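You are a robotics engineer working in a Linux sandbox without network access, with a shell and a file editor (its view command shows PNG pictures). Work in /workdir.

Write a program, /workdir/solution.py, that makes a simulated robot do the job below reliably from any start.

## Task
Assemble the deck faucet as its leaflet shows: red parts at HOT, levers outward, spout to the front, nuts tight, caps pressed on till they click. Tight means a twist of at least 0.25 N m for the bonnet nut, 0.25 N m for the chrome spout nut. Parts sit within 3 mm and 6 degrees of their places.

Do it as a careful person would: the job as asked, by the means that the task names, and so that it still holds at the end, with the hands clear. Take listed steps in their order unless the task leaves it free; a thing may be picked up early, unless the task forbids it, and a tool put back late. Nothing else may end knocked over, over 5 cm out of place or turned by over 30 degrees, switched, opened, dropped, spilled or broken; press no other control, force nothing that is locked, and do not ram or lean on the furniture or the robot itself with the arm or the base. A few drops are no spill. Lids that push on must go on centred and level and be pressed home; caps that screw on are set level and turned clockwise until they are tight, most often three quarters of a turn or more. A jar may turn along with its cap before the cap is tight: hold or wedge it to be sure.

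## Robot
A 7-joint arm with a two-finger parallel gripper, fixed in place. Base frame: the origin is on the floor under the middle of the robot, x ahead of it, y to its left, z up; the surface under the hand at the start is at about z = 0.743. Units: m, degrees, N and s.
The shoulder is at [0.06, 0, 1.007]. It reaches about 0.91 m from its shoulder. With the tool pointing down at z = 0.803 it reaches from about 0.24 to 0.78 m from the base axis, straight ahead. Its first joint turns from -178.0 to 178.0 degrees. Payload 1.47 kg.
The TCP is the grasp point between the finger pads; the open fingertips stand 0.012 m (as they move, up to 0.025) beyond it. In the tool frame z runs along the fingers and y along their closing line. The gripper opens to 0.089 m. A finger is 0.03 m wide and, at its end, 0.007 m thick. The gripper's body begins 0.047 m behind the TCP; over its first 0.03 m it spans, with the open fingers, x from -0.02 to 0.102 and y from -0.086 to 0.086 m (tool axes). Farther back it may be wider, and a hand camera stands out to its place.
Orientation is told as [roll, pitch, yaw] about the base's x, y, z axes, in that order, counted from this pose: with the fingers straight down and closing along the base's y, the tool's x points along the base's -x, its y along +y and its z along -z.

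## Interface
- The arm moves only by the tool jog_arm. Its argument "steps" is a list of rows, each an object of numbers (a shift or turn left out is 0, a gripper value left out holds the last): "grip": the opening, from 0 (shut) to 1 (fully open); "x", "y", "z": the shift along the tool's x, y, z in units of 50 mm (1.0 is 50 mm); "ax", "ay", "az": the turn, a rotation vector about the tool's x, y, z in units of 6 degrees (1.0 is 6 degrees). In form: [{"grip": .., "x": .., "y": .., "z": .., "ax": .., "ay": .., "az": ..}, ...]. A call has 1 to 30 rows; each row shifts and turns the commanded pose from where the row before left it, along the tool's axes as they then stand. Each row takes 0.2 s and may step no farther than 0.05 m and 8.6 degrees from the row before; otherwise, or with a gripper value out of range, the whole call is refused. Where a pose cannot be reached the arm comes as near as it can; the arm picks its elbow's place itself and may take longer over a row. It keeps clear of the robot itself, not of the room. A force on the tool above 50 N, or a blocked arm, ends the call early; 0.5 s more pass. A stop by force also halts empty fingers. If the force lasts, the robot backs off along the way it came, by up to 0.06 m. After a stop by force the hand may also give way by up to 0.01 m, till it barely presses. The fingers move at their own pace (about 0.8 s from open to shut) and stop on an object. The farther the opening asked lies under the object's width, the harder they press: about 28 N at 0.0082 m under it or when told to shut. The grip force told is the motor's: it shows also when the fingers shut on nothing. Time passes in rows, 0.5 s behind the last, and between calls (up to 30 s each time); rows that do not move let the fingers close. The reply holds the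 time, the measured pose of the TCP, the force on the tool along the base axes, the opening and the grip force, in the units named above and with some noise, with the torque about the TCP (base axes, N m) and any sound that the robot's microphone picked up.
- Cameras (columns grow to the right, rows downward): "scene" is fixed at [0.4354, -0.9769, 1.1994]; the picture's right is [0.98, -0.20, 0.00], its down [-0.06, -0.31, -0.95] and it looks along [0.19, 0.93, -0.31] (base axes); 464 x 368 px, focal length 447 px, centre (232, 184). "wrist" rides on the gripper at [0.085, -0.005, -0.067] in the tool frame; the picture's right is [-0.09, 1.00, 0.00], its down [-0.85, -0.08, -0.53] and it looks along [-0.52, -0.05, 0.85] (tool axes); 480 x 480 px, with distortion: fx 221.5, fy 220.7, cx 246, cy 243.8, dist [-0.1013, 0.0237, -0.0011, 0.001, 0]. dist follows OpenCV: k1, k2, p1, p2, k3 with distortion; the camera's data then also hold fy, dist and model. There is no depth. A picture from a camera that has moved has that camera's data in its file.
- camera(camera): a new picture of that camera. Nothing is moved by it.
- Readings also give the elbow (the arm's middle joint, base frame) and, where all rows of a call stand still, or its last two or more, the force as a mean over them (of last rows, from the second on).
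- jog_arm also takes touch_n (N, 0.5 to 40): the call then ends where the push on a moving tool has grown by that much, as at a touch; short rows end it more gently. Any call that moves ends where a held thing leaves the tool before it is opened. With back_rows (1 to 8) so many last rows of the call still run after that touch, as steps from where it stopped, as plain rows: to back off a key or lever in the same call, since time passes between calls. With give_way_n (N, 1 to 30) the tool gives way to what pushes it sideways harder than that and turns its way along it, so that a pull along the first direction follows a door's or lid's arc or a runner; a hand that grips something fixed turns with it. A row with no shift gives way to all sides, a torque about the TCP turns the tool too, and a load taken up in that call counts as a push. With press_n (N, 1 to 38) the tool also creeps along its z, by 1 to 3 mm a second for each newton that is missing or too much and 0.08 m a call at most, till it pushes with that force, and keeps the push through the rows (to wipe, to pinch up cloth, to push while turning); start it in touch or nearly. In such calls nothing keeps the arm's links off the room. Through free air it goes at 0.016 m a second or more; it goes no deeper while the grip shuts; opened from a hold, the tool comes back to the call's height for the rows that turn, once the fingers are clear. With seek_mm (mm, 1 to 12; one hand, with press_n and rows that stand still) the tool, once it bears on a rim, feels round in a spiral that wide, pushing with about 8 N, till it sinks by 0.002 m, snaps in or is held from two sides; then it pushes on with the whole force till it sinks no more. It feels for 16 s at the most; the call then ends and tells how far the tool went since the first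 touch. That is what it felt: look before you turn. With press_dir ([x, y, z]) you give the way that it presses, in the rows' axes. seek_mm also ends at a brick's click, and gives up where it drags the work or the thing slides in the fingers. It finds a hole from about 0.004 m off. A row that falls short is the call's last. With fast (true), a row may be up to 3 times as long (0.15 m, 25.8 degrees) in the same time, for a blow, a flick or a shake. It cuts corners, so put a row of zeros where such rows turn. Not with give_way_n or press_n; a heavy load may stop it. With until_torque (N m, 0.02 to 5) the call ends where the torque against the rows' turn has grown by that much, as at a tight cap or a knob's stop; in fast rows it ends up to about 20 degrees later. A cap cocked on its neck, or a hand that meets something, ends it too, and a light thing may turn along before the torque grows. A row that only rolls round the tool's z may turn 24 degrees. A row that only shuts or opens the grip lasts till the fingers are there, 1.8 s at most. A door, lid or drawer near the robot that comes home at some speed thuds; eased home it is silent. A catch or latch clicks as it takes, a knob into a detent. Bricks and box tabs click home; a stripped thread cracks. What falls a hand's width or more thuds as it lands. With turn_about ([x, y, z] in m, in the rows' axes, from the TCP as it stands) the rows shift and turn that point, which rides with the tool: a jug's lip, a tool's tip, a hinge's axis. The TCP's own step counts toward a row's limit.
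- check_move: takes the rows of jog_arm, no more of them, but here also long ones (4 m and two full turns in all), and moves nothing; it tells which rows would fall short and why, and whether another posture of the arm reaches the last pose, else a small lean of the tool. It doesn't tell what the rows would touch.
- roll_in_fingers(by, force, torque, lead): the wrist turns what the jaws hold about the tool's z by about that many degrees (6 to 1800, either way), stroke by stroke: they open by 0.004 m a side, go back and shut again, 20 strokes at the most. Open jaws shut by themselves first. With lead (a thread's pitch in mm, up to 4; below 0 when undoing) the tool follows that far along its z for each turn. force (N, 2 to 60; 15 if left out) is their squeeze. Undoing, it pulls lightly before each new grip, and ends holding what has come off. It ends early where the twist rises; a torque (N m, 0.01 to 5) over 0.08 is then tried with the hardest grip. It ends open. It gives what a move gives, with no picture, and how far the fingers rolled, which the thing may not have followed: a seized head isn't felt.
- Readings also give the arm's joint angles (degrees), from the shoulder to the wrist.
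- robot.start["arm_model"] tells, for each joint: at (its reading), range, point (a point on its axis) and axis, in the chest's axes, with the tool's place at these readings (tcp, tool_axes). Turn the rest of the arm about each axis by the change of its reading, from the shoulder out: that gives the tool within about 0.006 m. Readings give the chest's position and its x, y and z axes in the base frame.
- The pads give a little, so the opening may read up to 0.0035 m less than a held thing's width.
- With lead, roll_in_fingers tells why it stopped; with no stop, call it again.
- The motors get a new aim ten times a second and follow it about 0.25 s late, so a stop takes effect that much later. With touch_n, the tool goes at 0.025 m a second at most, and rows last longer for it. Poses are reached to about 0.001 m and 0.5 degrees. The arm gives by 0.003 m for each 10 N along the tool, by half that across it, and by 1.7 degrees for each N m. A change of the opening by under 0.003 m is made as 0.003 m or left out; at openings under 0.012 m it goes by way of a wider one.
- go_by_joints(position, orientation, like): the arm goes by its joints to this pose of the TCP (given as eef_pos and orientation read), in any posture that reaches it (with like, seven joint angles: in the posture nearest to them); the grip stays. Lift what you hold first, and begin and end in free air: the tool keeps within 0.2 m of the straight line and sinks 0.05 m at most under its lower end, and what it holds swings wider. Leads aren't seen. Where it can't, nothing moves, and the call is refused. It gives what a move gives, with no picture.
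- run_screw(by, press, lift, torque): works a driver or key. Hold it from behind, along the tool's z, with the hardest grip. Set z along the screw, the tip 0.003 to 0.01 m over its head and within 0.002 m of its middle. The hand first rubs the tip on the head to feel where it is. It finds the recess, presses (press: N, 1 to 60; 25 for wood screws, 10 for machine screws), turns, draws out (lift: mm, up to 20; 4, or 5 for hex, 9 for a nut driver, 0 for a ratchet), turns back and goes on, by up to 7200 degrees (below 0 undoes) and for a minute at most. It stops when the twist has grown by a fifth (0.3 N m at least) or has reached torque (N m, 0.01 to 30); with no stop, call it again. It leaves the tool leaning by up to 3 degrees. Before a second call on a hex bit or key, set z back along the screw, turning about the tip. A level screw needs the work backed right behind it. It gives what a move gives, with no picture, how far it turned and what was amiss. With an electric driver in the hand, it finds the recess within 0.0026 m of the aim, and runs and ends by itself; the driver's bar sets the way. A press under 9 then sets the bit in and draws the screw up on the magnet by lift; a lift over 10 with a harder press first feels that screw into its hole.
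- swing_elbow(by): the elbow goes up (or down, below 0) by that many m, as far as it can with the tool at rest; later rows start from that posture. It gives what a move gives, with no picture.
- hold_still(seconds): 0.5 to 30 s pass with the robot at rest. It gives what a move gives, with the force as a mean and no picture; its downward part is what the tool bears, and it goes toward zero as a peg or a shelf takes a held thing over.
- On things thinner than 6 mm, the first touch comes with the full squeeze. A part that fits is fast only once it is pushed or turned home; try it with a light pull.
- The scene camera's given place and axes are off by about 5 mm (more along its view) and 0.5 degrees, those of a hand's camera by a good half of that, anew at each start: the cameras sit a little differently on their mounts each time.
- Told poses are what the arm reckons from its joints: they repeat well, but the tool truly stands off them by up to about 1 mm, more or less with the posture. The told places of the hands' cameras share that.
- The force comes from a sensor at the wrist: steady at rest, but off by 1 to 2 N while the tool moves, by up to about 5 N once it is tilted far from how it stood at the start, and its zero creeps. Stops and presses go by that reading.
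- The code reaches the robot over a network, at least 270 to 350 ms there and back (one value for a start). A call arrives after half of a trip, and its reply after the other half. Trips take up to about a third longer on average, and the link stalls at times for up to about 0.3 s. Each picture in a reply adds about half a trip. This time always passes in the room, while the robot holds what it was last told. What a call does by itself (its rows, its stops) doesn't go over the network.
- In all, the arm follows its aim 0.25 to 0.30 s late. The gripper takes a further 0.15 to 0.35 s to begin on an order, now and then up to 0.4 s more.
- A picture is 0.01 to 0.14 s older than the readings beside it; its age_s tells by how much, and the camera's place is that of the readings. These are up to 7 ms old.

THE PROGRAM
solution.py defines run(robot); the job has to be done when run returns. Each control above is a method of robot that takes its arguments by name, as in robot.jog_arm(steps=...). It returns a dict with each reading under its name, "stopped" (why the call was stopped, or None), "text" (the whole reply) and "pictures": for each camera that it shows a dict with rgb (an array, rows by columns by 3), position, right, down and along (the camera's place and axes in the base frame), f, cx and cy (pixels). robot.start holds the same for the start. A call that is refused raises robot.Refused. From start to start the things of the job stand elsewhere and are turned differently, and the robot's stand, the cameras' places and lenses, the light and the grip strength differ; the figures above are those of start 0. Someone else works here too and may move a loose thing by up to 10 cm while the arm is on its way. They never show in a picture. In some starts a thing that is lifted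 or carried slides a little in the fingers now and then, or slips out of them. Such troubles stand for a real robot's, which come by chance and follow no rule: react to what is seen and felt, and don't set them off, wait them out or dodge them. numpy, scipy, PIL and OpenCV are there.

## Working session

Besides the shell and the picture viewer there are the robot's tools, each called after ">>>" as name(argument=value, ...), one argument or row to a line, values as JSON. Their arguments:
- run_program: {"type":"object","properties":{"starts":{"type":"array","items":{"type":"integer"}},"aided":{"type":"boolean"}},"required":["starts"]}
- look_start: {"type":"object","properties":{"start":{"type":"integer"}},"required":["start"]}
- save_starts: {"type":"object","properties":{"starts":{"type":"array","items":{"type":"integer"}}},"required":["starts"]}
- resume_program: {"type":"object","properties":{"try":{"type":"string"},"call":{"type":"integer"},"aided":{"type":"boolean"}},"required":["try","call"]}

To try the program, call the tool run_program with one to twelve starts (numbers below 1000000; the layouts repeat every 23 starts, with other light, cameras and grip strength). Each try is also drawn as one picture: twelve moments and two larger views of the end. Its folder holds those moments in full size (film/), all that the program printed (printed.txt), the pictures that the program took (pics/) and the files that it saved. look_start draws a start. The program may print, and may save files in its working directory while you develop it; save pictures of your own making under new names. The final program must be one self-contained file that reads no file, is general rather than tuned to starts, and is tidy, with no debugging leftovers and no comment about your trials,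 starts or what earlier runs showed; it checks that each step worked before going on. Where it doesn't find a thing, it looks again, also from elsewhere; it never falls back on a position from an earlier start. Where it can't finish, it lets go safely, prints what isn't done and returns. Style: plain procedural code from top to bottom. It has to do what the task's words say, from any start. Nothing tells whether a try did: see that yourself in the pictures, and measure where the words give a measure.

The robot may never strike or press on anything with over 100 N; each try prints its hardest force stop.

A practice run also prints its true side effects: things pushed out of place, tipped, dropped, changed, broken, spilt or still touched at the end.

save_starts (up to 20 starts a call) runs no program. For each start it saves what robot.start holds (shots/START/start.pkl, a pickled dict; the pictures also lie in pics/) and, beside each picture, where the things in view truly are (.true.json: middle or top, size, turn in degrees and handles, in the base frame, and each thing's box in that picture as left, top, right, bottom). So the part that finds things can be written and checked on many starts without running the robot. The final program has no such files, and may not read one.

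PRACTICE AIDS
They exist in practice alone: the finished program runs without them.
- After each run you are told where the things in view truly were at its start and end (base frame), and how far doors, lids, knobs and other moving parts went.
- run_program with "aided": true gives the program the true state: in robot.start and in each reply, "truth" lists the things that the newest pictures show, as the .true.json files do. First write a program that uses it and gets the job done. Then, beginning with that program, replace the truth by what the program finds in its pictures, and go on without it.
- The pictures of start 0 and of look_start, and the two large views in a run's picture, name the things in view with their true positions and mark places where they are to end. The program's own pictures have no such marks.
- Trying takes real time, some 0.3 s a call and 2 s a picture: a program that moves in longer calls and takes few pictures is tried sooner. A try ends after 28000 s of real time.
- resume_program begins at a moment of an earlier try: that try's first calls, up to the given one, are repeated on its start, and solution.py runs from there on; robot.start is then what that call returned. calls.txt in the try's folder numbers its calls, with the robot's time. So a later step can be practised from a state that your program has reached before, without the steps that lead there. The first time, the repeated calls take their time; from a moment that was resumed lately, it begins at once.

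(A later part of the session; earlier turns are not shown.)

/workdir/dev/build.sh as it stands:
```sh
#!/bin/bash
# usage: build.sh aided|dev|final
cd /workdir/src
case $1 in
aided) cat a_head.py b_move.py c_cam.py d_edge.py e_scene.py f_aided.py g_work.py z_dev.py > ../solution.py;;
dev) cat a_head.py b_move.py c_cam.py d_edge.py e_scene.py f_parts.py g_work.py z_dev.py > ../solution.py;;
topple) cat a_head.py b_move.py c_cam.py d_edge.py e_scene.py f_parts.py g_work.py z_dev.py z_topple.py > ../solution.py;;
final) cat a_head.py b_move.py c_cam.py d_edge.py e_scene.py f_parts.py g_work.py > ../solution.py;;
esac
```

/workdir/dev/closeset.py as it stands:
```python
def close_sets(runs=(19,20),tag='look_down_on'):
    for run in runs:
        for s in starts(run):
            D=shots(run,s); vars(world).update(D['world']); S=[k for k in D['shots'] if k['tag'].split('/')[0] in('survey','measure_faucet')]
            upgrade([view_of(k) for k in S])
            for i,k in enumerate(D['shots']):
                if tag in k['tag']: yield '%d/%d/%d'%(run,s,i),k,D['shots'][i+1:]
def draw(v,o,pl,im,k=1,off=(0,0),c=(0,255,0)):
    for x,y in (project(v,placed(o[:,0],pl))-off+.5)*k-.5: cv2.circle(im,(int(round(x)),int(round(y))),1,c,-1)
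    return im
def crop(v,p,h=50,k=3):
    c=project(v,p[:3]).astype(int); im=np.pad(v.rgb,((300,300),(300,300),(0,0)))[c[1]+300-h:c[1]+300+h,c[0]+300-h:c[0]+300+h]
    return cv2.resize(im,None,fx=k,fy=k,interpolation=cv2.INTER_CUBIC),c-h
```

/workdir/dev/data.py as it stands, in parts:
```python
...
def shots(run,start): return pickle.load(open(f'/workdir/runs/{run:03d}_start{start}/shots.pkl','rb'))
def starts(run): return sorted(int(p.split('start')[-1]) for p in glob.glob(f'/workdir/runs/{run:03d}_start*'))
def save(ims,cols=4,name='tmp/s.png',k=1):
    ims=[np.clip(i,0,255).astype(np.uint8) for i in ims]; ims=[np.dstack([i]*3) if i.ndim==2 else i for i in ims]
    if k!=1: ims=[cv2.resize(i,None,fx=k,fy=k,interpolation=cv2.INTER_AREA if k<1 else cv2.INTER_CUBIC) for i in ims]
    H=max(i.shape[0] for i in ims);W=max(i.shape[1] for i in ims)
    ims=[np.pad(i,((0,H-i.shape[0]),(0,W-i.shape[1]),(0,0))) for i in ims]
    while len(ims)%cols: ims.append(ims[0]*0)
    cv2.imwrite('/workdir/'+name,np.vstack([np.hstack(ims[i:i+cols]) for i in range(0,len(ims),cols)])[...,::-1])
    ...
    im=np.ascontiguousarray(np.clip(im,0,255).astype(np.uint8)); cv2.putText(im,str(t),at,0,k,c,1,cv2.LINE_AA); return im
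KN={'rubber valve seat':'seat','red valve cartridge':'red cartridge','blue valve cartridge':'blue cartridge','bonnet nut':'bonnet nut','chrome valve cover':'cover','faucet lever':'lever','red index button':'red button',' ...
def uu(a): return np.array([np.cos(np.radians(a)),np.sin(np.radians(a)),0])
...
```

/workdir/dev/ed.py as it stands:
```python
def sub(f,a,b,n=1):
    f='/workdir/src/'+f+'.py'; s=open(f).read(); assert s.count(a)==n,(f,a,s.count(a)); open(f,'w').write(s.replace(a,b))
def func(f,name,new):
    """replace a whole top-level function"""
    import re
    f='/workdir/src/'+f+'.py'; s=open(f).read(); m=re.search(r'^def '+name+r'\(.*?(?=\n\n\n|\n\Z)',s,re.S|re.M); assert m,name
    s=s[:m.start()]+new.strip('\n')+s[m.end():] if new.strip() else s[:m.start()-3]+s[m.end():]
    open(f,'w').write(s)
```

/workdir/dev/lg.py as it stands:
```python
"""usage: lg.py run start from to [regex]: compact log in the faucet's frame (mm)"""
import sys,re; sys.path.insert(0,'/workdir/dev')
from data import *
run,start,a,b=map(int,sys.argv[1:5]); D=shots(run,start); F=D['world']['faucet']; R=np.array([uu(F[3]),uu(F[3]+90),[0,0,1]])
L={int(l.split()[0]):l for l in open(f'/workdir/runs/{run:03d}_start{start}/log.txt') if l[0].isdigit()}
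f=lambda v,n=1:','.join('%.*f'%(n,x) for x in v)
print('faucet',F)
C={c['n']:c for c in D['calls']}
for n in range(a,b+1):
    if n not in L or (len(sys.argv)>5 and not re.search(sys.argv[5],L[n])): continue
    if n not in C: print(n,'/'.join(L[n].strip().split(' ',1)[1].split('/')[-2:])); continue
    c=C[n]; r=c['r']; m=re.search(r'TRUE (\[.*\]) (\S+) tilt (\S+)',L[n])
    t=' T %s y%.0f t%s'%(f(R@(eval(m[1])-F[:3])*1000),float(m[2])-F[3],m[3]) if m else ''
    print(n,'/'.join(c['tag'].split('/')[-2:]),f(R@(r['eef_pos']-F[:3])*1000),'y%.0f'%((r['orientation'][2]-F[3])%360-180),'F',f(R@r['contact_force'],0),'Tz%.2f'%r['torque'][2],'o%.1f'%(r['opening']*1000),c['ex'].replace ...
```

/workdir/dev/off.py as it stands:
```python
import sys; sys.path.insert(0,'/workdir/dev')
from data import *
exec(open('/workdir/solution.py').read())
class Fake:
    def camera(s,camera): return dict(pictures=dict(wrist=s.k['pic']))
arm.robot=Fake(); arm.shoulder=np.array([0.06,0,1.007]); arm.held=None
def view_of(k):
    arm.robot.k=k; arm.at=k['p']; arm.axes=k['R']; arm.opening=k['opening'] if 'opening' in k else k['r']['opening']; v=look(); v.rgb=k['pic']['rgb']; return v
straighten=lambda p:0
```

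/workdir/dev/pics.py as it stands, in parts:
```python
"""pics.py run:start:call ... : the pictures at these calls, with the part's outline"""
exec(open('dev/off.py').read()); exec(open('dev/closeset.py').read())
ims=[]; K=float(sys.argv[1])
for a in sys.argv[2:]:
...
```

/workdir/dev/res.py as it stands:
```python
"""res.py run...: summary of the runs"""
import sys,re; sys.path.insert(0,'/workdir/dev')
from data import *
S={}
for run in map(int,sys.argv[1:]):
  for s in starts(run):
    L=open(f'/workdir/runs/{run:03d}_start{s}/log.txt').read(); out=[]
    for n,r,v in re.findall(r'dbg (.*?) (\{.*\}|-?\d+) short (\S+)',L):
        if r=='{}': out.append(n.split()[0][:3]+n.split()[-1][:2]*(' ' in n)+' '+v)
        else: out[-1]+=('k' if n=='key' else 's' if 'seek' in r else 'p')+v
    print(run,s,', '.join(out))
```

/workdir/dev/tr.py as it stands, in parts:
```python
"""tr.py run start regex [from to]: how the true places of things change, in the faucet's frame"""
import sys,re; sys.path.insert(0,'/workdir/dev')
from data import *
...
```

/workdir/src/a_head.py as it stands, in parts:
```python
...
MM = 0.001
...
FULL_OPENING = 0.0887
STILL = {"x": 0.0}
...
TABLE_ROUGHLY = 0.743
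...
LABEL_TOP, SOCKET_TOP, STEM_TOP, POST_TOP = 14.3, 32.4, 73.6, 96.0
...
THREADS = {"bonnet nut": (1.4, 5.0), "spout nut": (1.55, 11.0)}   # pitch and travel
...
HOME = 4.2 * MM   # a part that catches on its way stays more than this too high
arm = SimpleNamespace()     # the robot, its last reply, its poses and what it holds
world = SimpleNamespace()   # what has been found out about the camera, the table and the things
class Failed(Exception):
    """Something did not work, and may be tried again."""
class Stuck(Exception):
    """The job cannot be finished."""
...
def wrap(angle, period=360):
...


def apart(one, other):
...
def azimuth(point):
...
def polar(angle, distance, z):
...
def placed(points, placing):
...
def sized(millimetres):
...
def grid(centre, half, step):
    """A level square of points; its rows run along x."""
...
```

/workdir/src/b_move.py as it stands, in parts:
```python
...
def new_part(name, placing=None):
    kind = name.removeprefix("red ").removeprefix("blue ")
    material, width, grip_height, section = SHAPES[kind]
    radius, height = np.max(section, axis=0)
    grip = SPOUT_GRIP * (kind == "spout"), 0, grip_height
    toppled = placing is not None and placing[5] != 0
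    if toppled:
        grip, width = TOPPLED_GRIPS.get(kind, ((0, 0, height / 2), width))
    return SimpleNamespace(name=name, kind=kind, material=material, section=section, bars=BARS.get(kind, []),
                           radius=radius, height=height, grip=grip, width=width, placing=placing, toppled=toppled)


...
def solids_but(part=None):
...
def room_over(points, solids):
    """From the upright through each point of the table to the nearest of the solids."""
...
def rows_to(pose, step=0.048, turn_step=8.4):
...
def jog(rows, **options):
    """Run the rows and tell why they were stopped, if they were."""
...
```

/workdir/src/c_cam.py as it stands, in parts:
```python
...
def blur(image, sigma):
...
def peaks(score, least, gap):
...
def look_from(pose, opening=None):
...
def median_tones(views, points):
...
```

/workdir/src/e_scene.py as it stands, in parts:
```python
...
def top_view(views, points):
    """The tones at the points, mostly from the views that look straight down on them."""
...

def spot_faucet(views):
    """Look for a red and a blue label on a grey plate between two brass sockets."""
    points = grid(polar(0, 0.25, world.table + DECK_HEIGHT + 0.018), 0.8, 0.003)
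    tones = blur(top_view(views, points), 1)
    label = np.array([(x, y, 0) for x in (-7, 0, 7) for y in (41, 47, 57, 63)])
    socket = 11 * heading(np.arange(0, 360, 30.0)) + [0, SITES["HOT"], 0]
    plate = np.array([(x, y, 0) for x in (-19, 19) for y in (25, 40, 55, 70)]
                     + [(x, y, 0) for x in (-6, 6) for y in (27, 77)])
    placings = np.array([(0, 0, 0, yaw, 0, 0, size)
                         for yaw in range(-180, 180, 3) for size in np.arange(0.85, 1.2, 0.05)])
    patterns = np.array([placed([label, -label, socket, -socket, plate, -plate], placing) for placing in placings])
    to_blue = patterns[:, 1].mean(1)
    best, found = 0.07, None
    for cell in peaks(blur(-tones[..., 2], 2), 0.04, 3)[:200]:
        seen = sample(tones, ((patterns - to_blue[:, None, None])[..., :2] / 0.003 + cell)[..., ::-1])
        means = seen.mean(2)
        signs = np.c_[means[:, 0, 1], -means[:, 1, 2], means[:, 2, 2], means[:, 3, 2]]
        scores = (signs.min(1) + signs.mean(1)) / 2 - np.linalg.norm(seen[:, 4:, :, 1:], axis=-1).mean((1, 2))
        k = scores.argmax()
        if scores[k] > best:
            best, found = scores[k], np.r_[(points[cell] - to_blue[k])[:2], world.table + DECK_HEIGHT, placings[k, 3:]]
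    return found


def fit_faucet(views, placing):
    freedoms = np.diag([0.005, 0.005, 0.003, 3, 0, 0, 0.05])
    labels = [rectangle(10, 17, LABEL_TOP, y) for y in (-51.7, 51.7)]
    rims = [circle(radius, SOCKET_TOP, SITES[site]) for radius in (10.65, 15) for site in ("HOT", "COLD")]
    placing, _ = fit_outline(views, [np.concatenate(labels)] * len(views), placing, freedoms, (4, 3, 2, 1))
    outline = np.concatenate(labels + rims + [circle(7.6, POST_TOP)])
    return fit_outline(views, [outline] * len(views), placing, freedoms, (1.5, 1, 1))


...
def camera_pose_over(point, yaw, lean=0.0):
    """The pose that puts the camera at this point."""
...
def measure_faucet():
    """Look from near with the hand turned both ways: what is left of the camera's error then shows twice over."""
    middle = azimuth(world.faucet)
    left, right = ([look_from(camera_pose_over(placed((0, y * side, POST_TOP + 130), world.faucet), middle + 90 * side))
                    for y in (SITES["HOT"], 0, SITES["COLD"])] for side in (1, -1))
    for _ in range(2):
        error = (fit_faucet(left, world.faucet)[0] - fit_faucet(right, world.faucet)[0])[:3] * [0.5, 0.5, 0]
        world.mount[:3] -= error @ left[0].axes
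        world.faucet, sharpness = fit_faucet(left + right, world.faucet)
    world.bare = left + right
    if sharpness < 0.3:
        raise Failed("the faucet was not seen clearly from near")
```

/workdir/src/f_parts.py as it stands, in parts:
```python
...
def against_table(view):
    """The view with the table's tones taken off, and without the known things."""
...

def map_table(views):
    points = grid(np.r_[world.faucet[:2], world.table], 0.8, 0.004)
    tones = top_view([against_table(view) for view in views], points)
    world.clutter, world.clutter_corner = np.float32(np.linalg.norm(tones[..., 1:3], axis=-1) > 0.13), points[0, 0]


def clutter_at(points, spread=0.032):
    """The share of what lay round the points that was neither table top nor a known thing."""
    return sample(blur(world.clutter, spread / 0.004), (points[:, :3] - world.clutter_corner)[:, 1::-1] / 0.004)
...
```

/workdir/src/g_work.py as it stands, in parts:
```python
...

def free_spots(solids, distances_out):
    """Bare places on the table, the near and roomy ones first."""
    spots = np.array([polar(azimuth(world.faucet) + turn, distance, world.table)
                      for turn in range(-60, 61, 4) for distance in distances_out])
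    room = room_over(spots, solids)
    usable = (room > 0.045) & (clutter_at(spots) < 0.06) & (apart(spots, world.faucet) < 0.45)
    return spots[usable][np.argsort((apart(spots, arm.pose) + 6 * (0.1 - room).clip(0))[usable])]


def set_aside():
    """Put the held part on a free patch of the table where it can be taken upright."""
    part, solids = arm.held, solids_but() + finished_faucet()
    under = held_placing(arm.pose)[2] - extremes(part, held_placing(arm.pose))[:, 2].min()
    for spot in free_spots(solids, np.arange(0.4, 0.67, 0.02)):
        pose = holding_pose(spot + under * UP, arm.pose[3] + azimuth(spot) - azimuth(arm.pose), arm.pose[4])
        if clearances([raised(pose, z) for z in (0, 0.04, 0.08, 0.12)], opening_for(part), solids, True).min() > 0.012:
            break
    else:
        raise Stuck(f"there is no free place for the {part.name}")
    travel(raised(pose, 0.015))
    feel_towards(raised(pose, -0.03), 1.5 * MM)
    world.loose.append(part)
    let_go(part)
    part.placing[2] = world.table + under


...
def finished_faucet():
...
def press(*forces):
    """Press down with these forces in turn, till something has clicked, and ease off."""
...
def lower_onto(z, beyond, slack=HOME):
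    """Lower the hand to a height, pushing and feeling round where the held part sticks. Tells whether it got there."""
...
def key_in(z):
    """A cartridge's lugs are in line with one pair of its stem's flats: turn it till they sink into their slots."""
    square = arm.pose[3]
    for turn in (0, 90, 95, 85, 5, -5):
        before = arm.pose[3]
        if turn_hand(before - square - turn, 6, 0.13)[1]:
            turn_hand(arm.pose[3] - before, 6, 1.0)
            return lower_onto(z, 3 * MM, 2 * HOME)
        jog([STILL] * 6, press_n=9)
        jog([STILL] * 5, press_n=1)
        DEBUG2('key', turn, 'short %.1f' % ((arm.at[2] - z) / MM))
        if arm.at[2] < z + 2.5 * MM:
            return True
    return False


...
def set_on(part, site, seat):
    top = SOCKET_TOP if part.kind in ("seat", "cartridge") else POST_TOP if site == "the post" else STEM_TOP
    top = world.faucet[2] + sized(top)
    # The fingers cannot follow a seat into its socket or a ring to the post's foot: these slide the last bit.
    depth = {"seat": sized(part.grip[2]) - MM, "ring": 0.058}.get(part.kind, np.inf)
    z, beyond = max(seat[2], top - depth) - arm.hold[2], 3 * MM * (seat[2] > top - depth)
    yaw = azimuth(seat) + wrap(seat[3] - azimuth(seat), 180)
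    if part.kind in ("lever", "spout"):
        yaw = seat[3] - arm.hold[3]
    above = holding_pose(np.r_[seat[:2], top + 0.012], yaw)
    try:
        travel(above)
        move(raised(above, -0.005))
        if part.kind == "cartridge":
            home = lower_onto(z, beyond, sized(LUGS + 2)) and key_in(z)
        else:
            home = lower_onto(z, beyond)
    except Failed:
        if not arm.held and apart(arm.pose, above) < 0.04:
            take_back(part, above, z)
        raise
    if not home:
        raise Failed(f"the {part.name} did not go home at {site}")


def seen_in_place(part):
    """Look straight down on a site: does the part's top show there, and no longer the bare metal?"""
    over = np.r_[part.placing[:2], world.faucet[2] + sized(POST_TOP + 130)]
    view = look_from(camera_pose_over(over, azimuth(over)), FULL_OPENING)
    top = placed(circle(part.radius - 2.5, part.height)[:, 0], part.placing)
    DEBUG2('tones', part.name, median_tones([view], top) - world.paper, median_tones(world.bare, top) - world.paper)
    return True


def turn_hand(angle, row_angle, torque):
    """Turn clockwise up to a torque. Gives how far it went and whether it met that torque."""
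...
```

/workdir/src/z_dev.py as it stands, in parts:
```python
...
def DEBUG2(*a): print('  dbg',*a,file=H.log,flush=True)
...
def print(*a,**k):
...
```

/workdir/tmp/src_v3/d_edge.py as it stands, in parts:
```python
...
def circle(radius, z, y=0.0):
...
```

```bash
cd /workdir; grep -H "dbg tones" runs/028*/log.txt | sed 's/runs.028_start//; s/.log.txt:  dbg tones//'; python3 dev/res.py 28; python3 dev/lg.py 28 31 248 257 | cut -c1-200;  python3 dev/lg.py 28 30 424 428 | cut -c1-200; python3 dev/tr.py 28 30 ring 420 480;  python3 dev/tr.py 28 31 'seat|blue valve' 130 260
```

```text
27 seat [-1.2784  0.2213  0.4916] [-0.8874  0.1699  0.2945]
27 seat [-1.6144 -0.0263 -0.0704] [-1.0887  0.2201  0.4798]
27 ring [ 0.0101 -0.0151 -0.0211] [-0.6179  0.0198  0.0303]
30 seat [-1.4657  0.2175  0.8212] [-0.9947  0.1526  0.4295]
30 seat [-1.6886 -0.0094 -0.0278] [-1.2959  0.2069  0.8003]
30 ring [-0.085  -0.0132 -0.0015] [-0.7195  0.0217  0.0394]
31 seat [-1.6159 -0.0512 -0.0474] [-0.9126  0.2204  0.5093]
31 seat [-1.5794 -0.0474 -0.049 ] [-1.0047  0.2644  0.6591]
32 seat [-1.7041 -0.0219 -0.0852] [-1.1279  0.1221  0.6522]
32 seat [-1.7448 -0.0318 -0.0956] [-1.3731  0.1455  1.0105]
32 ring [ 0.0349 -0.0192  0.0094] [-0.595   0.025   0.0348]
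33 seat [-1.4986 -0.0176 -0.0948] [-1.0215  0.1544  0.4751]
33 seat [-1.46   -0.0214 -0.1021] [-1.113   0.1897  0.6343]
33 ring [ 0.0194 -0.0137  0.0001] [-0.5522  0.0115  0.0243]
34 seat [-1.4986 -0.0211 -0.0581] [-0.9435  0.0666  0.4549]
34 seat [-1.4997 -0.0181 -0.0646] [-1.1921  0.0869  0.67  ]
34 ring [-0.0246 -0.0164  0.0048] [-0.5282  0.0107  0.0486]
28 25 
28 27 sea 6.4p-0.4, redca 9.6p0.7k0.7, bluca 11.1p1.2k1.2, bonnu 1.2, bonnu 1.0, cov 0.3, cov 0.4, lev 0.9, lev 6.1p1.3, redbu 4.8p-1.5, blubu 0.8, rin -1.2, spo -0.5, rin 1.0, sponu -0.4, cap 1.1
28 30 sea 6.8p0.9, redca 12.9p3.2k3.2, redca 3.1, bluca 6.5k6.4k0.4, bonnu 2.1, bonnu 1.8, cov 0.1, cov 2.9, lev 0.6, lev 0.4, redbu 0.4, blubu 0.5, rin -1.5, spo -1.0
28 31 sea 0.9, sea 1.2, redca 11.0p5.9k2.4, bluca 8.9p0.6k0.6, bonnu 2.8, bonnu 6.0p6.0s5.7p5.7s4.9
28 32 sea 2.0, sea 1.7, redca 11.8p5.9k4.5, redca 4.6, bluca 8.7p0.3k0.2, bonnu 1.2, bonnu 1.2, cov -0.5, cov -0.1, lev 12.4p-0.0, lev -0.0, redbu -0.0, blubu 0.1, rin -1.0, spo 39.0p38.7s0.5, rin 0.2, sponu -0.5, cap 0.6
28 33 sea 0.9, sea 0.7, redca 10.6p0.6k0.6, bluca 7.5k6.3k-0.0, bonnu 0.4, bonnu 0.7, cov -0.3, cov -0.7, lev 0.3, lev 14.5p13.5s-0.1, redbu 4.4p4.6s-1.0, blubu 4.8p-0.1, rin -0.7, spo -0.3, rin 0.3, sponu 0.4, cap 0.2
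28 34 sea 1.2, sea -0.2, redca 9.1p6.6k6.5k0.4, bluca 13.1p8.7s7.9k7.9k1.9, bonnu 2.2, bonnu 2.0, cov -0.2, cov -0.0, lev 0.2, lev 13.4p8.0s1.0, redbu 0.5, blubu 4.5p-1.5, rin -0.8, spo 0.3, rin 1.1, sponu -2.1, cap 6.0p-0.8
28 35 
faucet [  0.6432  -0.2074   0.7966 -10.6444   0.       0.       0.9931]
248 lower_onto/feel_towards 1.4,-99.9,65.4 y-0 F 0,-1,1 Tz0.01 o38.1 row 3: touch T 0.1,-99.2,42.4 y-75 t0
249 set_on/lower_onto 1.5,-99.9,65.1 y-0 F 0,-1,1 Tz0.01 o38.1 went: [0.0001, 0.0, -0.0003] | row 6: it sank and bears again, or is held from two sides T 0.1,-99.2,42.4 y-75 t0
250 lower_onto/feel_towards 1.5,-99.9,65.1 y-0 F 0,-1,1 Tz0.03 o38.1 row 3: touch T 0.1,-99.2,42.4 y-75 t0
251 set_on/lower_onto 1.4,-99.9,65.1 y-0 F -4,1,8 Tz0.04 o38.1  T 0.1,-99.2,42.4 y-75 t0
252 lower_onto/feel_towards 1.4,-99.9,65.1 y-0 F 0,-0,1 Tz0.04 o38.1 row 3: touch T 0.1,-99.2,42.4 y-75 t0
253 set_on/lower_onto 1.4,-99.9,64.3 y-3 F 0,-6,6 Tz-0.01 o38.1 went: [-0.0001, 0.0002, -0.0009] T 0.1,-99.2,42.4 y-77 t0
254 lower_onto/feel_towards 1.3,-99.9,64.3 y-3 F 0,-0,1 Tz0.02 o38.1 row 4: touch T 0.1,-99.2,42.4 y-77 t0
255 back_off 1.5,-99.3,106.2 y-3 F 0,-0,0 Tz0.02 o0.0 row 7: the held thing left the tool
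256 back_off 1.5,-99.3,106.4 y-3 F 0,-0,1 Tz0.02 o0.0 
257 look_from/travel -262.3,-367.0,300.3 y-53 F -0,-0,1 Tz0.03 o88.7 
faucet [ 0.6528 -0.0278  0.7978  6.2079  0.      0.      0.9941]
424 take_back/travel -0.5,0.4,143.8 y-0 F 0,-0,0 Tz-0.01 o47.6 heard: thud, thud T 0.3,0.8,26.2 y-69 t0
425 take_back/feel_towards -0.4,0.1,92.2 y-0 F 0,-0,0 Tz-0.01 o47.6  T 0.3,0.8,26.2 y-69 t0
426 take_back/set_grip -0.3,-0.2,92.4 y-0 F 0,-1,0 Tz-0.10 o21.6  T 0.3,0.8,26.2 y-69 t0
427 take_back/set_grip -0.3,-0.2,92.4 y-0 F 0,-0,0 Tz0.00 o48.1  T 0.3,0.8,26.2 y-69 t0
428 back_off -0.3,-0.0,170.2 y-0 F -0,-0,0 Tz-0.01 o48.1 
422 take/move white bearing ring [-157.8  156.8  -38.8] yaw -126 tilt 0
423 set_on/travel white bearing ring [-240.6  209.1  -37.8] yaw -20 tilt 139
424 take_back/travel white bearing ring [-876.6  604.2 -783.8] yaw -184 tilt 98
425 take_back/feel_towards white bearing ring [-2299.3   943.   -783.8] yaw 167 tilt 90
426 take_back/set_grip white bearing ring [-2479.8   985.8  -783.8] yaw 167 tilt 90
427 take_back/set_grip white bearing ring [-2511.1   993.2  -783.8] yaw 167 tilt 90
131 close_on/set_grip rubber valve seat [-38.2 245.6 -51.6] yaw -88 tilt 0
132 take/move rubber valve seat [-38.2 245.6 -32.6] yaw -88 tilt 0
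133 set_on/travel rubber valve seat [ -0.9 101.   52.4] yaw -97 tilt 0
134 set_on/move rubber valve seat [ -0.9 101.   47.4] yaw -98 tilt 0
135 lower_onto/feel_towards rubber valve seat [  0.1 101.2  34.4] yaw -98 tilt 0
136 let_go/set_grip rubber valve seat [  0.1 101.2  12.4] yaw -102 tilt 0
146 close_on/set_grip rubber valve seat [-155.7  231.7  -51.6] yaw -90 tilt 0
147 take/move rubber valve seat [-155.7  231.7  -31.6] yaw -90 tilt 0
148 set_on/travel rubber valve seat [  -0.7 -100.4   53.4] yaw -110 tilt 0
149 set_on/move rubber valve seat [  -0.7 -100.4   48.4] yaw -110 tilt 0
150 lower_onto/feel_towards rubber valve seat [   0.3 -100.2   34.4] yaw -110 tilt 0
151 let_go/set_grip rubber valve seat [  0.1 -99.2  12.4] yaw -130 tilt 0
180 take/move blue valve cartridge [-178.7 -398.4   -1.6] yaw -154 tilt 1
181 set_on/travel blue valve cartridge [ -0.9 -99.4  70.4] yaw -89 tilt 1
182 set_on/move blue valve cartridge [  0.1 -99.2  65.4] yaw -89 tilt 1
183 lower_onto/feel_towards blue valve cartridge [  0.1 -99.2  55.4] yaw -89 tilt 1
184 set_on/lower_onto blue valve cartridge [  0.1 -99.2  47.4] yaw -89 tilt 1
```

```bash
cd /workdir; python3 dev/pics.py 1 28:35:10 28:35:12 28:25:8 28:25:20 $(for s in 32 27 30; do grep "seen_in_place.*picture" runs/028_start$s/log.txt | awk -v s=$s '{printf "28:%s:%s ",s,$1}'; done | cut -d' ' -f1-8)
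```

```text
(no output)
```

View /workdir/tmp/s.png

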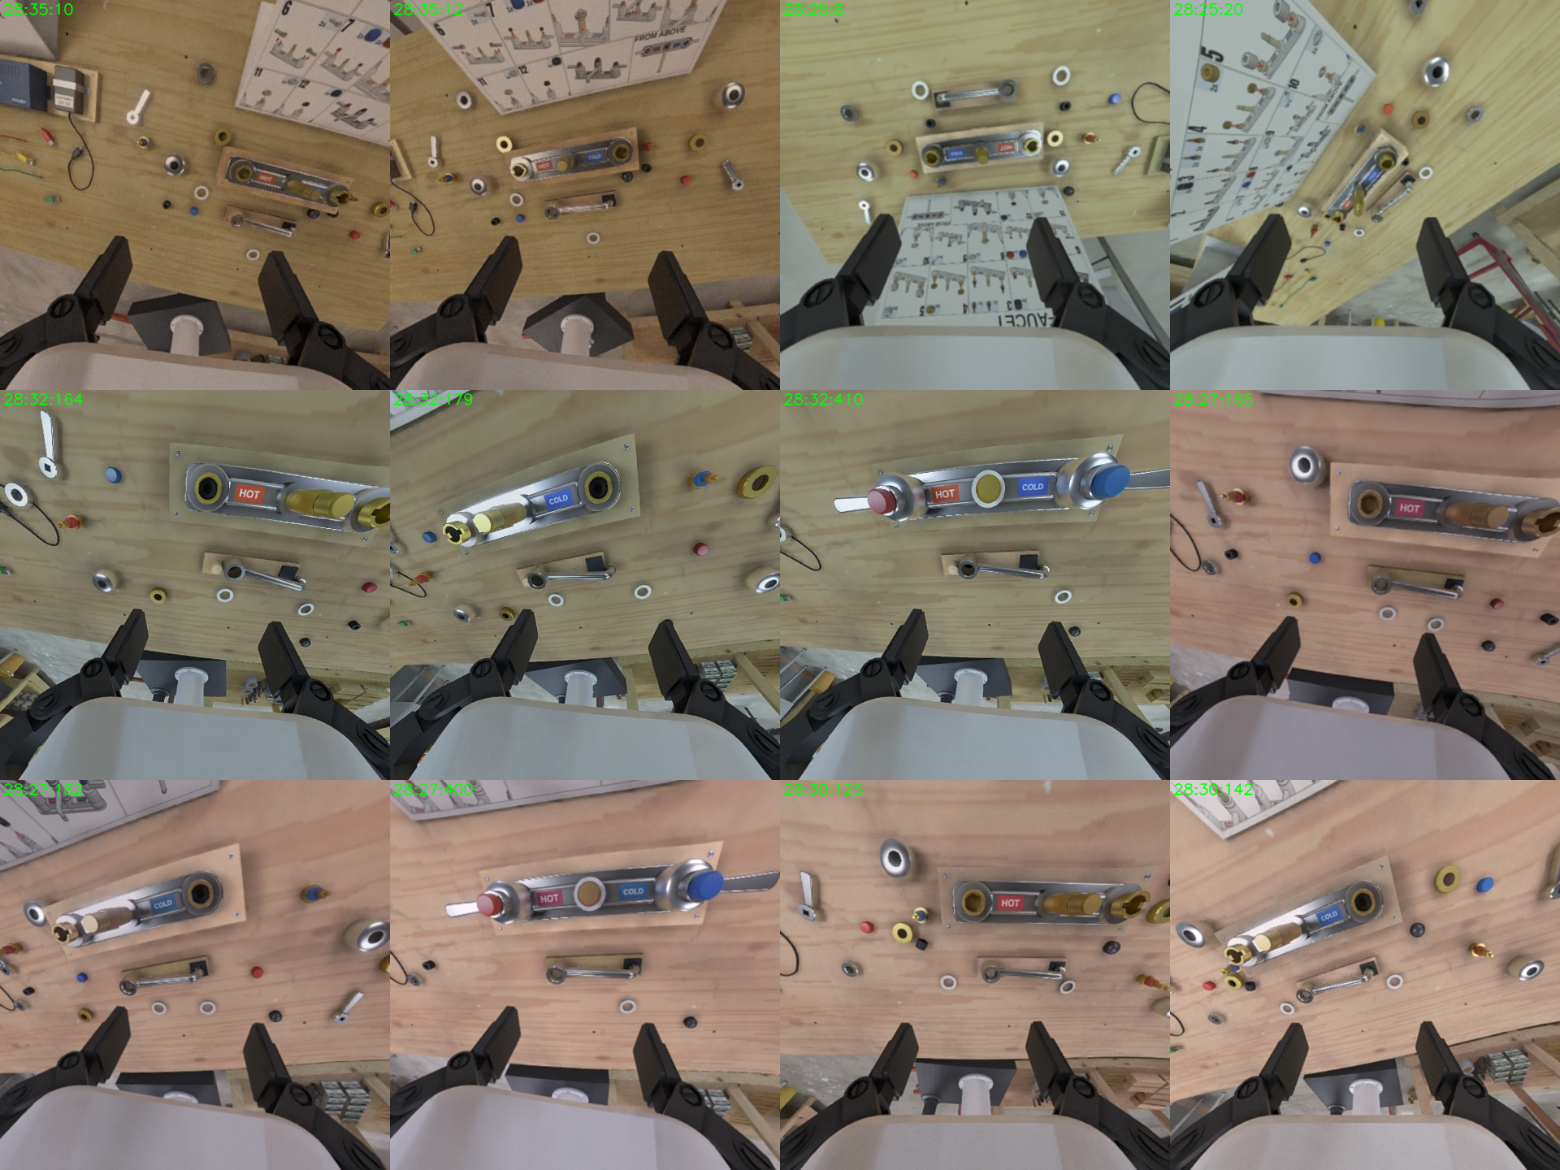

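```bash
cd /workdir; cat > dev/spots.py <<'EOF'
exec(open('dev/off.py').read())
ims=[]
for a in sys.argv[1:]:
    run,s=map(int,a.split(':')); D=shots(run,s); vars(world).update(D['world']); arm.shoulder=D['arm']['shoulder']
    V=[view_of(k) for k in D['shots'] if 'survey' in k['tag']]
    for v in V: v.tones=np.float32(v.rgb)
    P=grid(np.r_[world.faucet[:2],world.table],0.8,0.002); im=np.ascontiguousarray(top_view(V,P))
    im[:802,:802][cv2.resize(world.clutter,(801,801))>0.5]*=[1,0.6,1]
    px=lambda p:tuple(int(v) for v in ((p[:2]-P[0,0,:2])/0.002)[::-1])
    arm.pose=D['calls'][-1]['goal']
    for p in free_spots(solids_but()+finished_faucet(),np.arange(0.3,0.71,0.02)): cv2.circle(im,px(p),2,(0,255,0),-1)
    for p in world.loose: cv2.circle(im,px(p.placing),8,(255,0,0),1)
    ims.append(im[150:650][::-1,::-1])
save(ims,2)
EOF
python3 dev/spots.py 28:25 28:31; grep -E "^14[0-9] " runs/028_start25/log.txt | cut -c1-140
```

```text
140 351.1 bring_within_reach/set_aside/feel_towards seat [0.5087, 0.4035, 0.7675] [0.2, 10.1, -141.5] F [-0.1, -0.4, -1.0] Tz 0.01 o 0.0207 
141 352.8 bring_within_reach/set_aside/let_go/set_grip seat [0.5088, 0.4035, 0.7675] [-0.3, 10.1, -141.6] F [0.0, -0.2, -0.9] Tz 0.0 o 0.033
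142 354.1 bring_within_reach/set_aside/let_go/move seat [0.5091, 0.4021, 0.7905] [-0.3, 10.1, -141.6] F [-0.1, -0.4, -0.7] Tz 0.0 o 0.0335  
143 357.3 bring_within_reach/look_again/inspect/look_down_on/look_from/travel spout nut [0.649, 0.283, 0.8469] [-0.2, 15.0, -154.6] F [-0.1,
144 bring_within_reach/look_again/inspect/look_down_on/look_from picture 45
145 361.4 bring_within_reach/take/travel spout nut [0.7158, 0.3079, 0.7815] [-0.3, 10.0, -156.1] F [0.0, -0.4, -0.9] Tz 0.0 o 0.0503  TRUE [
146 bring_within_reach/take/confirm picture 46
147 363.5 bring_within_reach/take/move spout nut [0.7161, 0.3086, 0.7745] [0.2, 9.9, -156.0] F [-0.1, -0.4, -0.7] Tz 0.0 o 0.0503  TRUE [0.7
148 365.6 bring_within_reach/take/feel_towards spout nut [0.7161, 0.3086, 0.7595] [0.2, 9.9, -156.0] F [-0.3, -0.4, -0.7] Tz 0.0 o 0.0503  T
149 367.9 bring_within_reach/take/close_on/set_grip spout nut [0.7161, 0.3086, 0.7596] [0.2, 9.9, -156.0] F [-0.1, -0.3, -0.8] Tz 0.0 o 0.03
```

View /workdir/tmp/s.png

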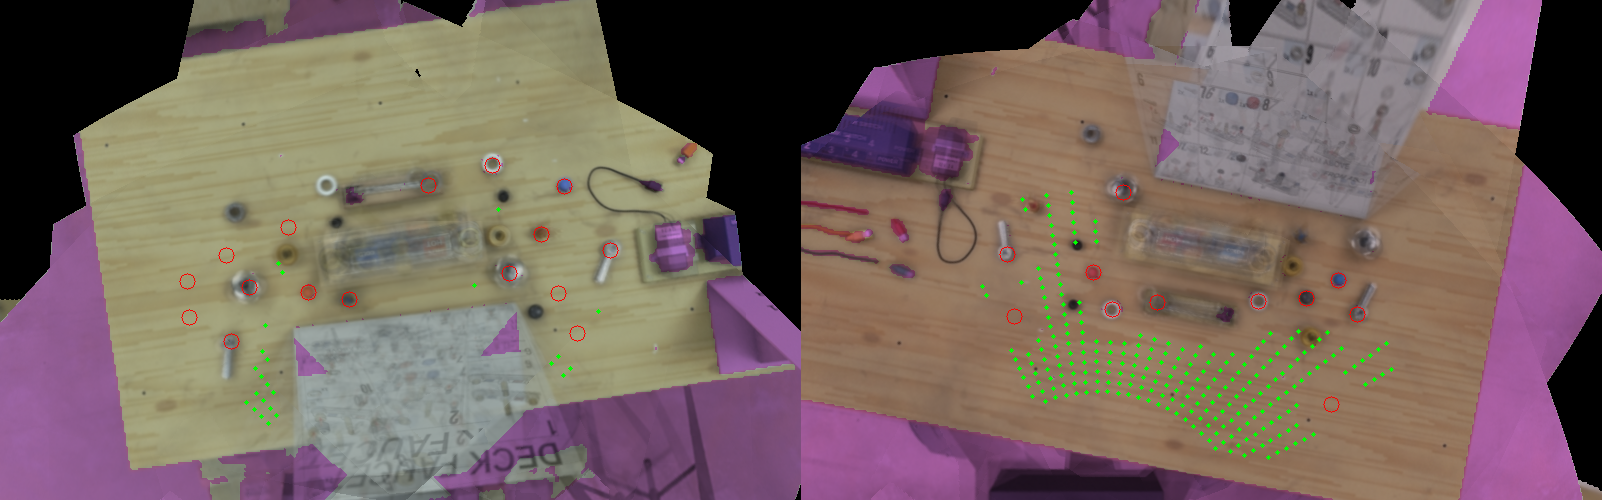

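```bash
cd /workdir; python3 - <<'EOF'
exec(open('dev/ed.py').read())
sub('e_scene','''        means = seen.mean(2)
''','''        seen -= np.median(seen[:, 4:], axis=(1, 2), keepdims=True)
        means = seen.mean(2)
''')
sub('e_scene','''    world.bare = left + right
''','')
func('g_work','seen_in_place','''
def seen_in_place(part):
    """Look straight down on a site: a black seat hides the socket's brass, a white ring the grey plate."""
    over = np.r_[part.placing[:2], world.faucet[2] + sized(POST_TOP + 130)]
    view = look_from(camera_pose_over(over, azimuth(over)), FULL_OPENING)
    top = placed(circle(part.radius - 2.5, part.height)[:, 0], part.placing)
    brightness, _, yellowness = median_tones([view], top) - world.paper
    DEBUG2('tones', part.name, brightness, yellowness)
    return yellowness < 0.15 and (part.kind == "seat" or brightness > -0.3)
''')
func('g_work','free_spots','''
def free_spots(solids, distances_out):
    """Bare places on the table, the near and roomy ones first."""
    spots = np.array([polar(azimuth(world.faucet) + turn, distance, world.table)
                      for turn in range(-72, 73, 3) for distance in distances_out])
    room = room_over(spots, solids)
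    usable = (room > 0.038) & (clutter_at(spots) < 0.06) & (apart(spots, world.faucet) < 0.56)
    costs = apart(spots, arm.pose) + 0.5 * apart(spots, world.faucet) + 6 * (0.09 - room).clip(0)
    return spots[usable][np.argsort(costs[usable])]
''')
sub('g_work','''    """Put the held part on a free patch of the table where it can be taken upright."""''','''    """Put the held part on a free patch of the table where it can be taken upright, or else back where it lay."""''')
sub('g_work','for spot in free_spots(solids, np.arange(0.4, 0.67, 0.02)):','for spot in [*free_spots(solids, np.arange(0.4, 0.67, 0.02)), np.r_[part.origin[:2], world.table]]:')
sub('g_work','''    else:
        raise Stuck(f"there is no free place for the {part.name}")
''','')
sub('b_move','''                           radius=radius, height=height, grip=grip, width=width, placing=placing, toppled=toppled)''','''                           radius=radius, height=height, grip=grip, width=width, toppled=toppled,
                           placing=placing, origin=placing)''')
sub('g_work','''            home = lower_onto(z, beyond)
    except Failed:''','''            home = lower_onto(z, beyond) or part.kind in THREADS and arm.at[2] < z + 2 * HOME
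        if not home:
            jog(rows_to(above, 0.01) + [STILL])
            raise Failed(f"the {part.name} did not go home at {site}")
    except Failed:''')
sub('g_work','''        raise
    if not home:
        raise Failed(f"the {part.name} did not go home at {site}")
''','''        raise
''')
func('f_parts','map_table','''
def map_table(views):
    points = grid(np.r_[world.faucet[:2], world.table], 0.8, 0.004)
    tones = top_view([against_table(view) for view in views], points)
    unseen = ~top_view(views, points).any(-1)
    world.clutter = np.float32(unseen | (np.linalg.norm(tones[..., 1:3], axis=-1) > 0.13))
    world.clutter_corner = points[0, 0]
''')
EOF
dev/build.sh dev
cat > tmp/t.py <<'EOF'
exec(open('dev/off.py').read())
src=open('src/e_scene.py').read(); src=src[src.index('def spot_faucet'):src.index('def fit_faucet')]
exec(src.replace('        k = scores.argmax()\n','        k = scores.argmax(); L.append((scores[k],points[cell] - to_blue[k],placings[k,3]))\n'))
for run in map(int,sys.argv[1:]):
  for s in starts(run):
    D=shots(run,s); S=D[3:8] if run==16 else D['shots'][:5]; L=[]; world.mount=np.zeros(6); world.table=TABLE_ROUGHLY
    f=spot_faucet([view_of(k) for k in S]); L.sort(key=lambda l:-l[0]); o=[l for l in L if apart(l[1],L[0][1])>0.03 or abs(wrap(l[2]-L[0][2]))>15]
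    print('%d/%d %.2f %.2f n%d;'%(run,s,L[0][0],o[0][0] if o else -1,len(L)),end=' ',flush=True)
EOF
python3 tmp/t.py 28 23 19 20 16
```

```text
28/25 0.23 0.04 n26; 28/27 0.18 0.04 n32; 28/30 0.28 0.04 n19; 28/31 0.27 0.05 n21; 28/32 0.31 0.07 n97; 28/33 0.28 0.07 n33; 28/34 0.21 0.06 n178; 28/35 0.23 0.03 n7; 23/3 0.27 0.05 n18; 23/5 0.19 0.04 n14; 23/6 0.24 0.04 n18; 23/22 0.19 0.04 n11; 19/2 0.18 0.04 n99; 19/5 0.19 0.04 n13; 19/6 0.24 0.05 n18; 19/13 0.22 0.05 n82; 20/14 0.26 0.03 n16; 20/15 0.23 0.07 n68; 20/16 0.22 0.03 n7; 20/17 0.25 0.04 n26; 20/18 0.19 0.02 n6; 20/19 0.28 0.07 n32; 20/20 0.32 0.02 n5; 20/21 0.29 0.04 n17; 16/1 0.22 0.05 n98; 16/2 0.18 0.04 n102; 16/3 0.26 0.07 n16; 16/4 0.24 0.05 n31; 16/5 0.22 0.04 n15; 16/6 0.26 0.04 n16; 16/7 0.21 0.03 n10; 16/8 0.29 0.03 n11; 16/9 0.24 0.04 n9; 16/10 0.30 0.06 n68; 16/11 0.24 0.03 n18; 16/12 0.25 0.04 n13; 
```

```bash
cd /workdir; python3 - <<'EOF'
exec(open('dev/ed.py').read())
sub('e_scene','best, found = 0.07, None','best, found = 0.1, None')
sub('e_scene','peaks(blur(-tones[..., 2], 2), 0.04, 3)[:200]','peaks(blur(-tones[..., 2], 2), -0.1, 7)[:300]')
EOF
cat > dev/end.py <<'EOF'
"""end.py run...: last seen true state of each part against its place (dz mm / off mm / tilt / yaw)"""
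import sys; sys.path.insert(0,'/workdir/dev')
from data import *
Z={'seat':[12],'red cartridge':[46.5],'blue cartridge':[46.5],'bonnet nut':[35.4],'cover':[31.3],'lever':[57],'red button':[71.5],'blue button':[71.5],'ring':[27.3,68.5],'spout':[54.3],'spout nut':[78.5],'cap':[93.3]}
for run in map(int,sys.argv[1:]):
  for s in starts(run):
    D=shots(run,s); F=D['world'].get('faucet')
    if F is None: continue
    R=np.array([uu(F[3]),uu(F[3]+90),[0,0,1]]); E={}
    for T in [c[1] for c in sorted([(c['n'],c['r'].get('truth') or []) for c in D['calls']]+[(c['n'],c['truth']) for c in D['shots']],key=lambda c:c[0])]+[D['world'].get('end',[])]:
        for t in T:
            if t['name'] not in KN: continue
            k=KN[t['name']]; p=R@(t['centre']-F[:3])*1000/F[6]; y=t['yaw']-F[3]; dy=0
            if k=='lever': p=p-26.2*uu(y); dy=(y-90*np.sign(p[1])+180)%360-180
            if k=='spout': p=p-65.3*uu(y-90); dy=(y+90+180)%360-180
            site=round(p[1]/101); off=np.hypot(p[0],p[1]-101*site)
            if off<8 and abs(site)<2 and p[2]>0:
                i=int(k=='ring' and p[2]>50); E[(list(Z).index(k),k,site,i)]=(p[2]-Z[k][i],off,t['tilt'],dy)
    print(run,s,len(E),' '.join('%s%+.0f'%(k[1].split()[-1][:3],v[0])+('o%.0f'%v[1])*int(v[1]>2.2)+('t%d'%v[2])*int(2<v[2]<178)+('y%.0f'%v[3])*int(abs(v[3])>1.5) for k,v in sorted(E.items())))
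EOF
dev/build.sh dev; python3 dev/end.py 23 28; python3 dev/tr.py 28 32 'seat|red valve' 150 230 | tail -12;  python3 tmp/t.py 28
```

```text
23 3 11 sea-0 sea-0 car-0 car-0 nut-0 nut-0 cov-0 cov-0 lev-0t3y-2 lev-0 but+0
23 5 17 sea-0o2 sea-0 car+0 car+0 nut+0o2 nut+0 cov+0 cov+0 lev+0 lev+0 but+1 but+1 rin+0 rin+1 spo+0o2y-2 nut+1 cap+1
23 6 17 sea-1 sea-1 car-1 car-1 nut-1 nut-1 cov-1 cov-1 lev-1 lev-1 but-0 but-0 rin-1 rin+1 spo-0o2y-3 nut+0 cap+0
23 22 12 sea-1 sea-1 car+0 car+0 nut+0 nut+0 cov+0 cov+0 lev-0 lev-0y-2 but+0 but+0
28 25 0 
28 27 16 sea-1 car+0 car+0 nut-0 nut-0 cov-0 cov-0 lev+0 lev+0 but+1 but+1 rin+1 rin+0 spo+1 nut+1 cap+1
28 30 14 sea-2 car-1 car-1 nut-2 nut-2 cov-1 cov-1 lev-1 lev-1 but-1 but-1 rin-1 rin+36 spo-2
28 31 6 sea+0 sea+0 car+0 car+1 nut+7 nut+0
28 32 17 sea+1 sea+1 car+1 car+1 nut+1 nut+1 cov+2 cov+2 lev+2 lev+2y-2 but+1 but+1 rin+2 rin+2 spo+2y-2 nut+3 cap+2
28 33 17 sea+1 sea+1 car+1 car+1 nut+1 nut+1 cov+1 cov+1 lev+0 lev+0 but+1 but+1 rin+1 rin+1 spo+1 nut+1 cap+2
28 34 17 sea-0 sea-0 car+0 car+0 nut+0 nut+0 cov+0 cov+0 lev+0 lev+0 but+1 but+1 rin+0 rin+1 spo+1 nut+1 cap+1
174 set_on/move rubber valve seat [ -0.9 -99.3  47.7] yaw -86 tilt 1
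175 lower_onto/feel_towards rubber valve seat [  0.  -99.1  35.7] yaw -86 tilt 0
176 let_go/set_grip rubber valve seat [ -1.2 -98.4  12.7] yaw -81 tilt 0
186 close_on/set_grip red valve cartridge [-63.2 332.5 -32.3] yaw -50 tilt 1
187 take/move red valve cartridge [-62.2 332.8  -0.3] yaw -50 tilt 1
188 set_on/travel red valve cartridge [ 0.6 98.8 70.7] yaw -89 tilt 1
189 set_on/move red valve cartridge [ 1.6 99.1 66.7] yaw -89 tilt 0
190 lower_onto/feel_towards red valve cartridge [ 0.6 98.8 58.7] yaw -89 tilt 0
191 set_on/lower_onto red valve cartridge [ 0.6 98.8 52.7] yaw -89 tilt 1
192 lower_onto/feel_towards red valve cartridge [ 0.4 99.8 52.7] yaw -90 tilt 0
195 set_on/key_in red valve cartridge [ 0.6 98.8 51.7] yaw -90 tilt 1
198 lower_onto/feel_towards red valve cartridge [ 0.4 99.8 51.7] yaw -91 tilt 1
28/25 0.23 0.04 n300; 28/27 0.18 0.07 n300; 28/30 0.28 0.04 n300; 28/31 0.27 0.05 n300; 28/32 0.31 0.07 n300; 28/33 0.28 0.07 n300; 28/34 0.21 0.06 n300; 28/35 0.23 0.03 n300; 
```

```bash
cd /workdir; python3 - <<'EOF'
exec(open('dev/ed.py').read())
sub('g_work','''            return lower_onto(z, 3 * MM, 2 * HOME)
        jog([STILL] * 6, press_n=9)
        jog([STILL] * 5, press_n=1)
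''','''            press(14)
            return lower_onto(z, 3 * MM, 2 * HOME)
        press(9)
''')
EOF
dev/build.sh dev; rm -rf runs/0[01]*/film runs/0[01]*/pics
```

```text
(no output)
```

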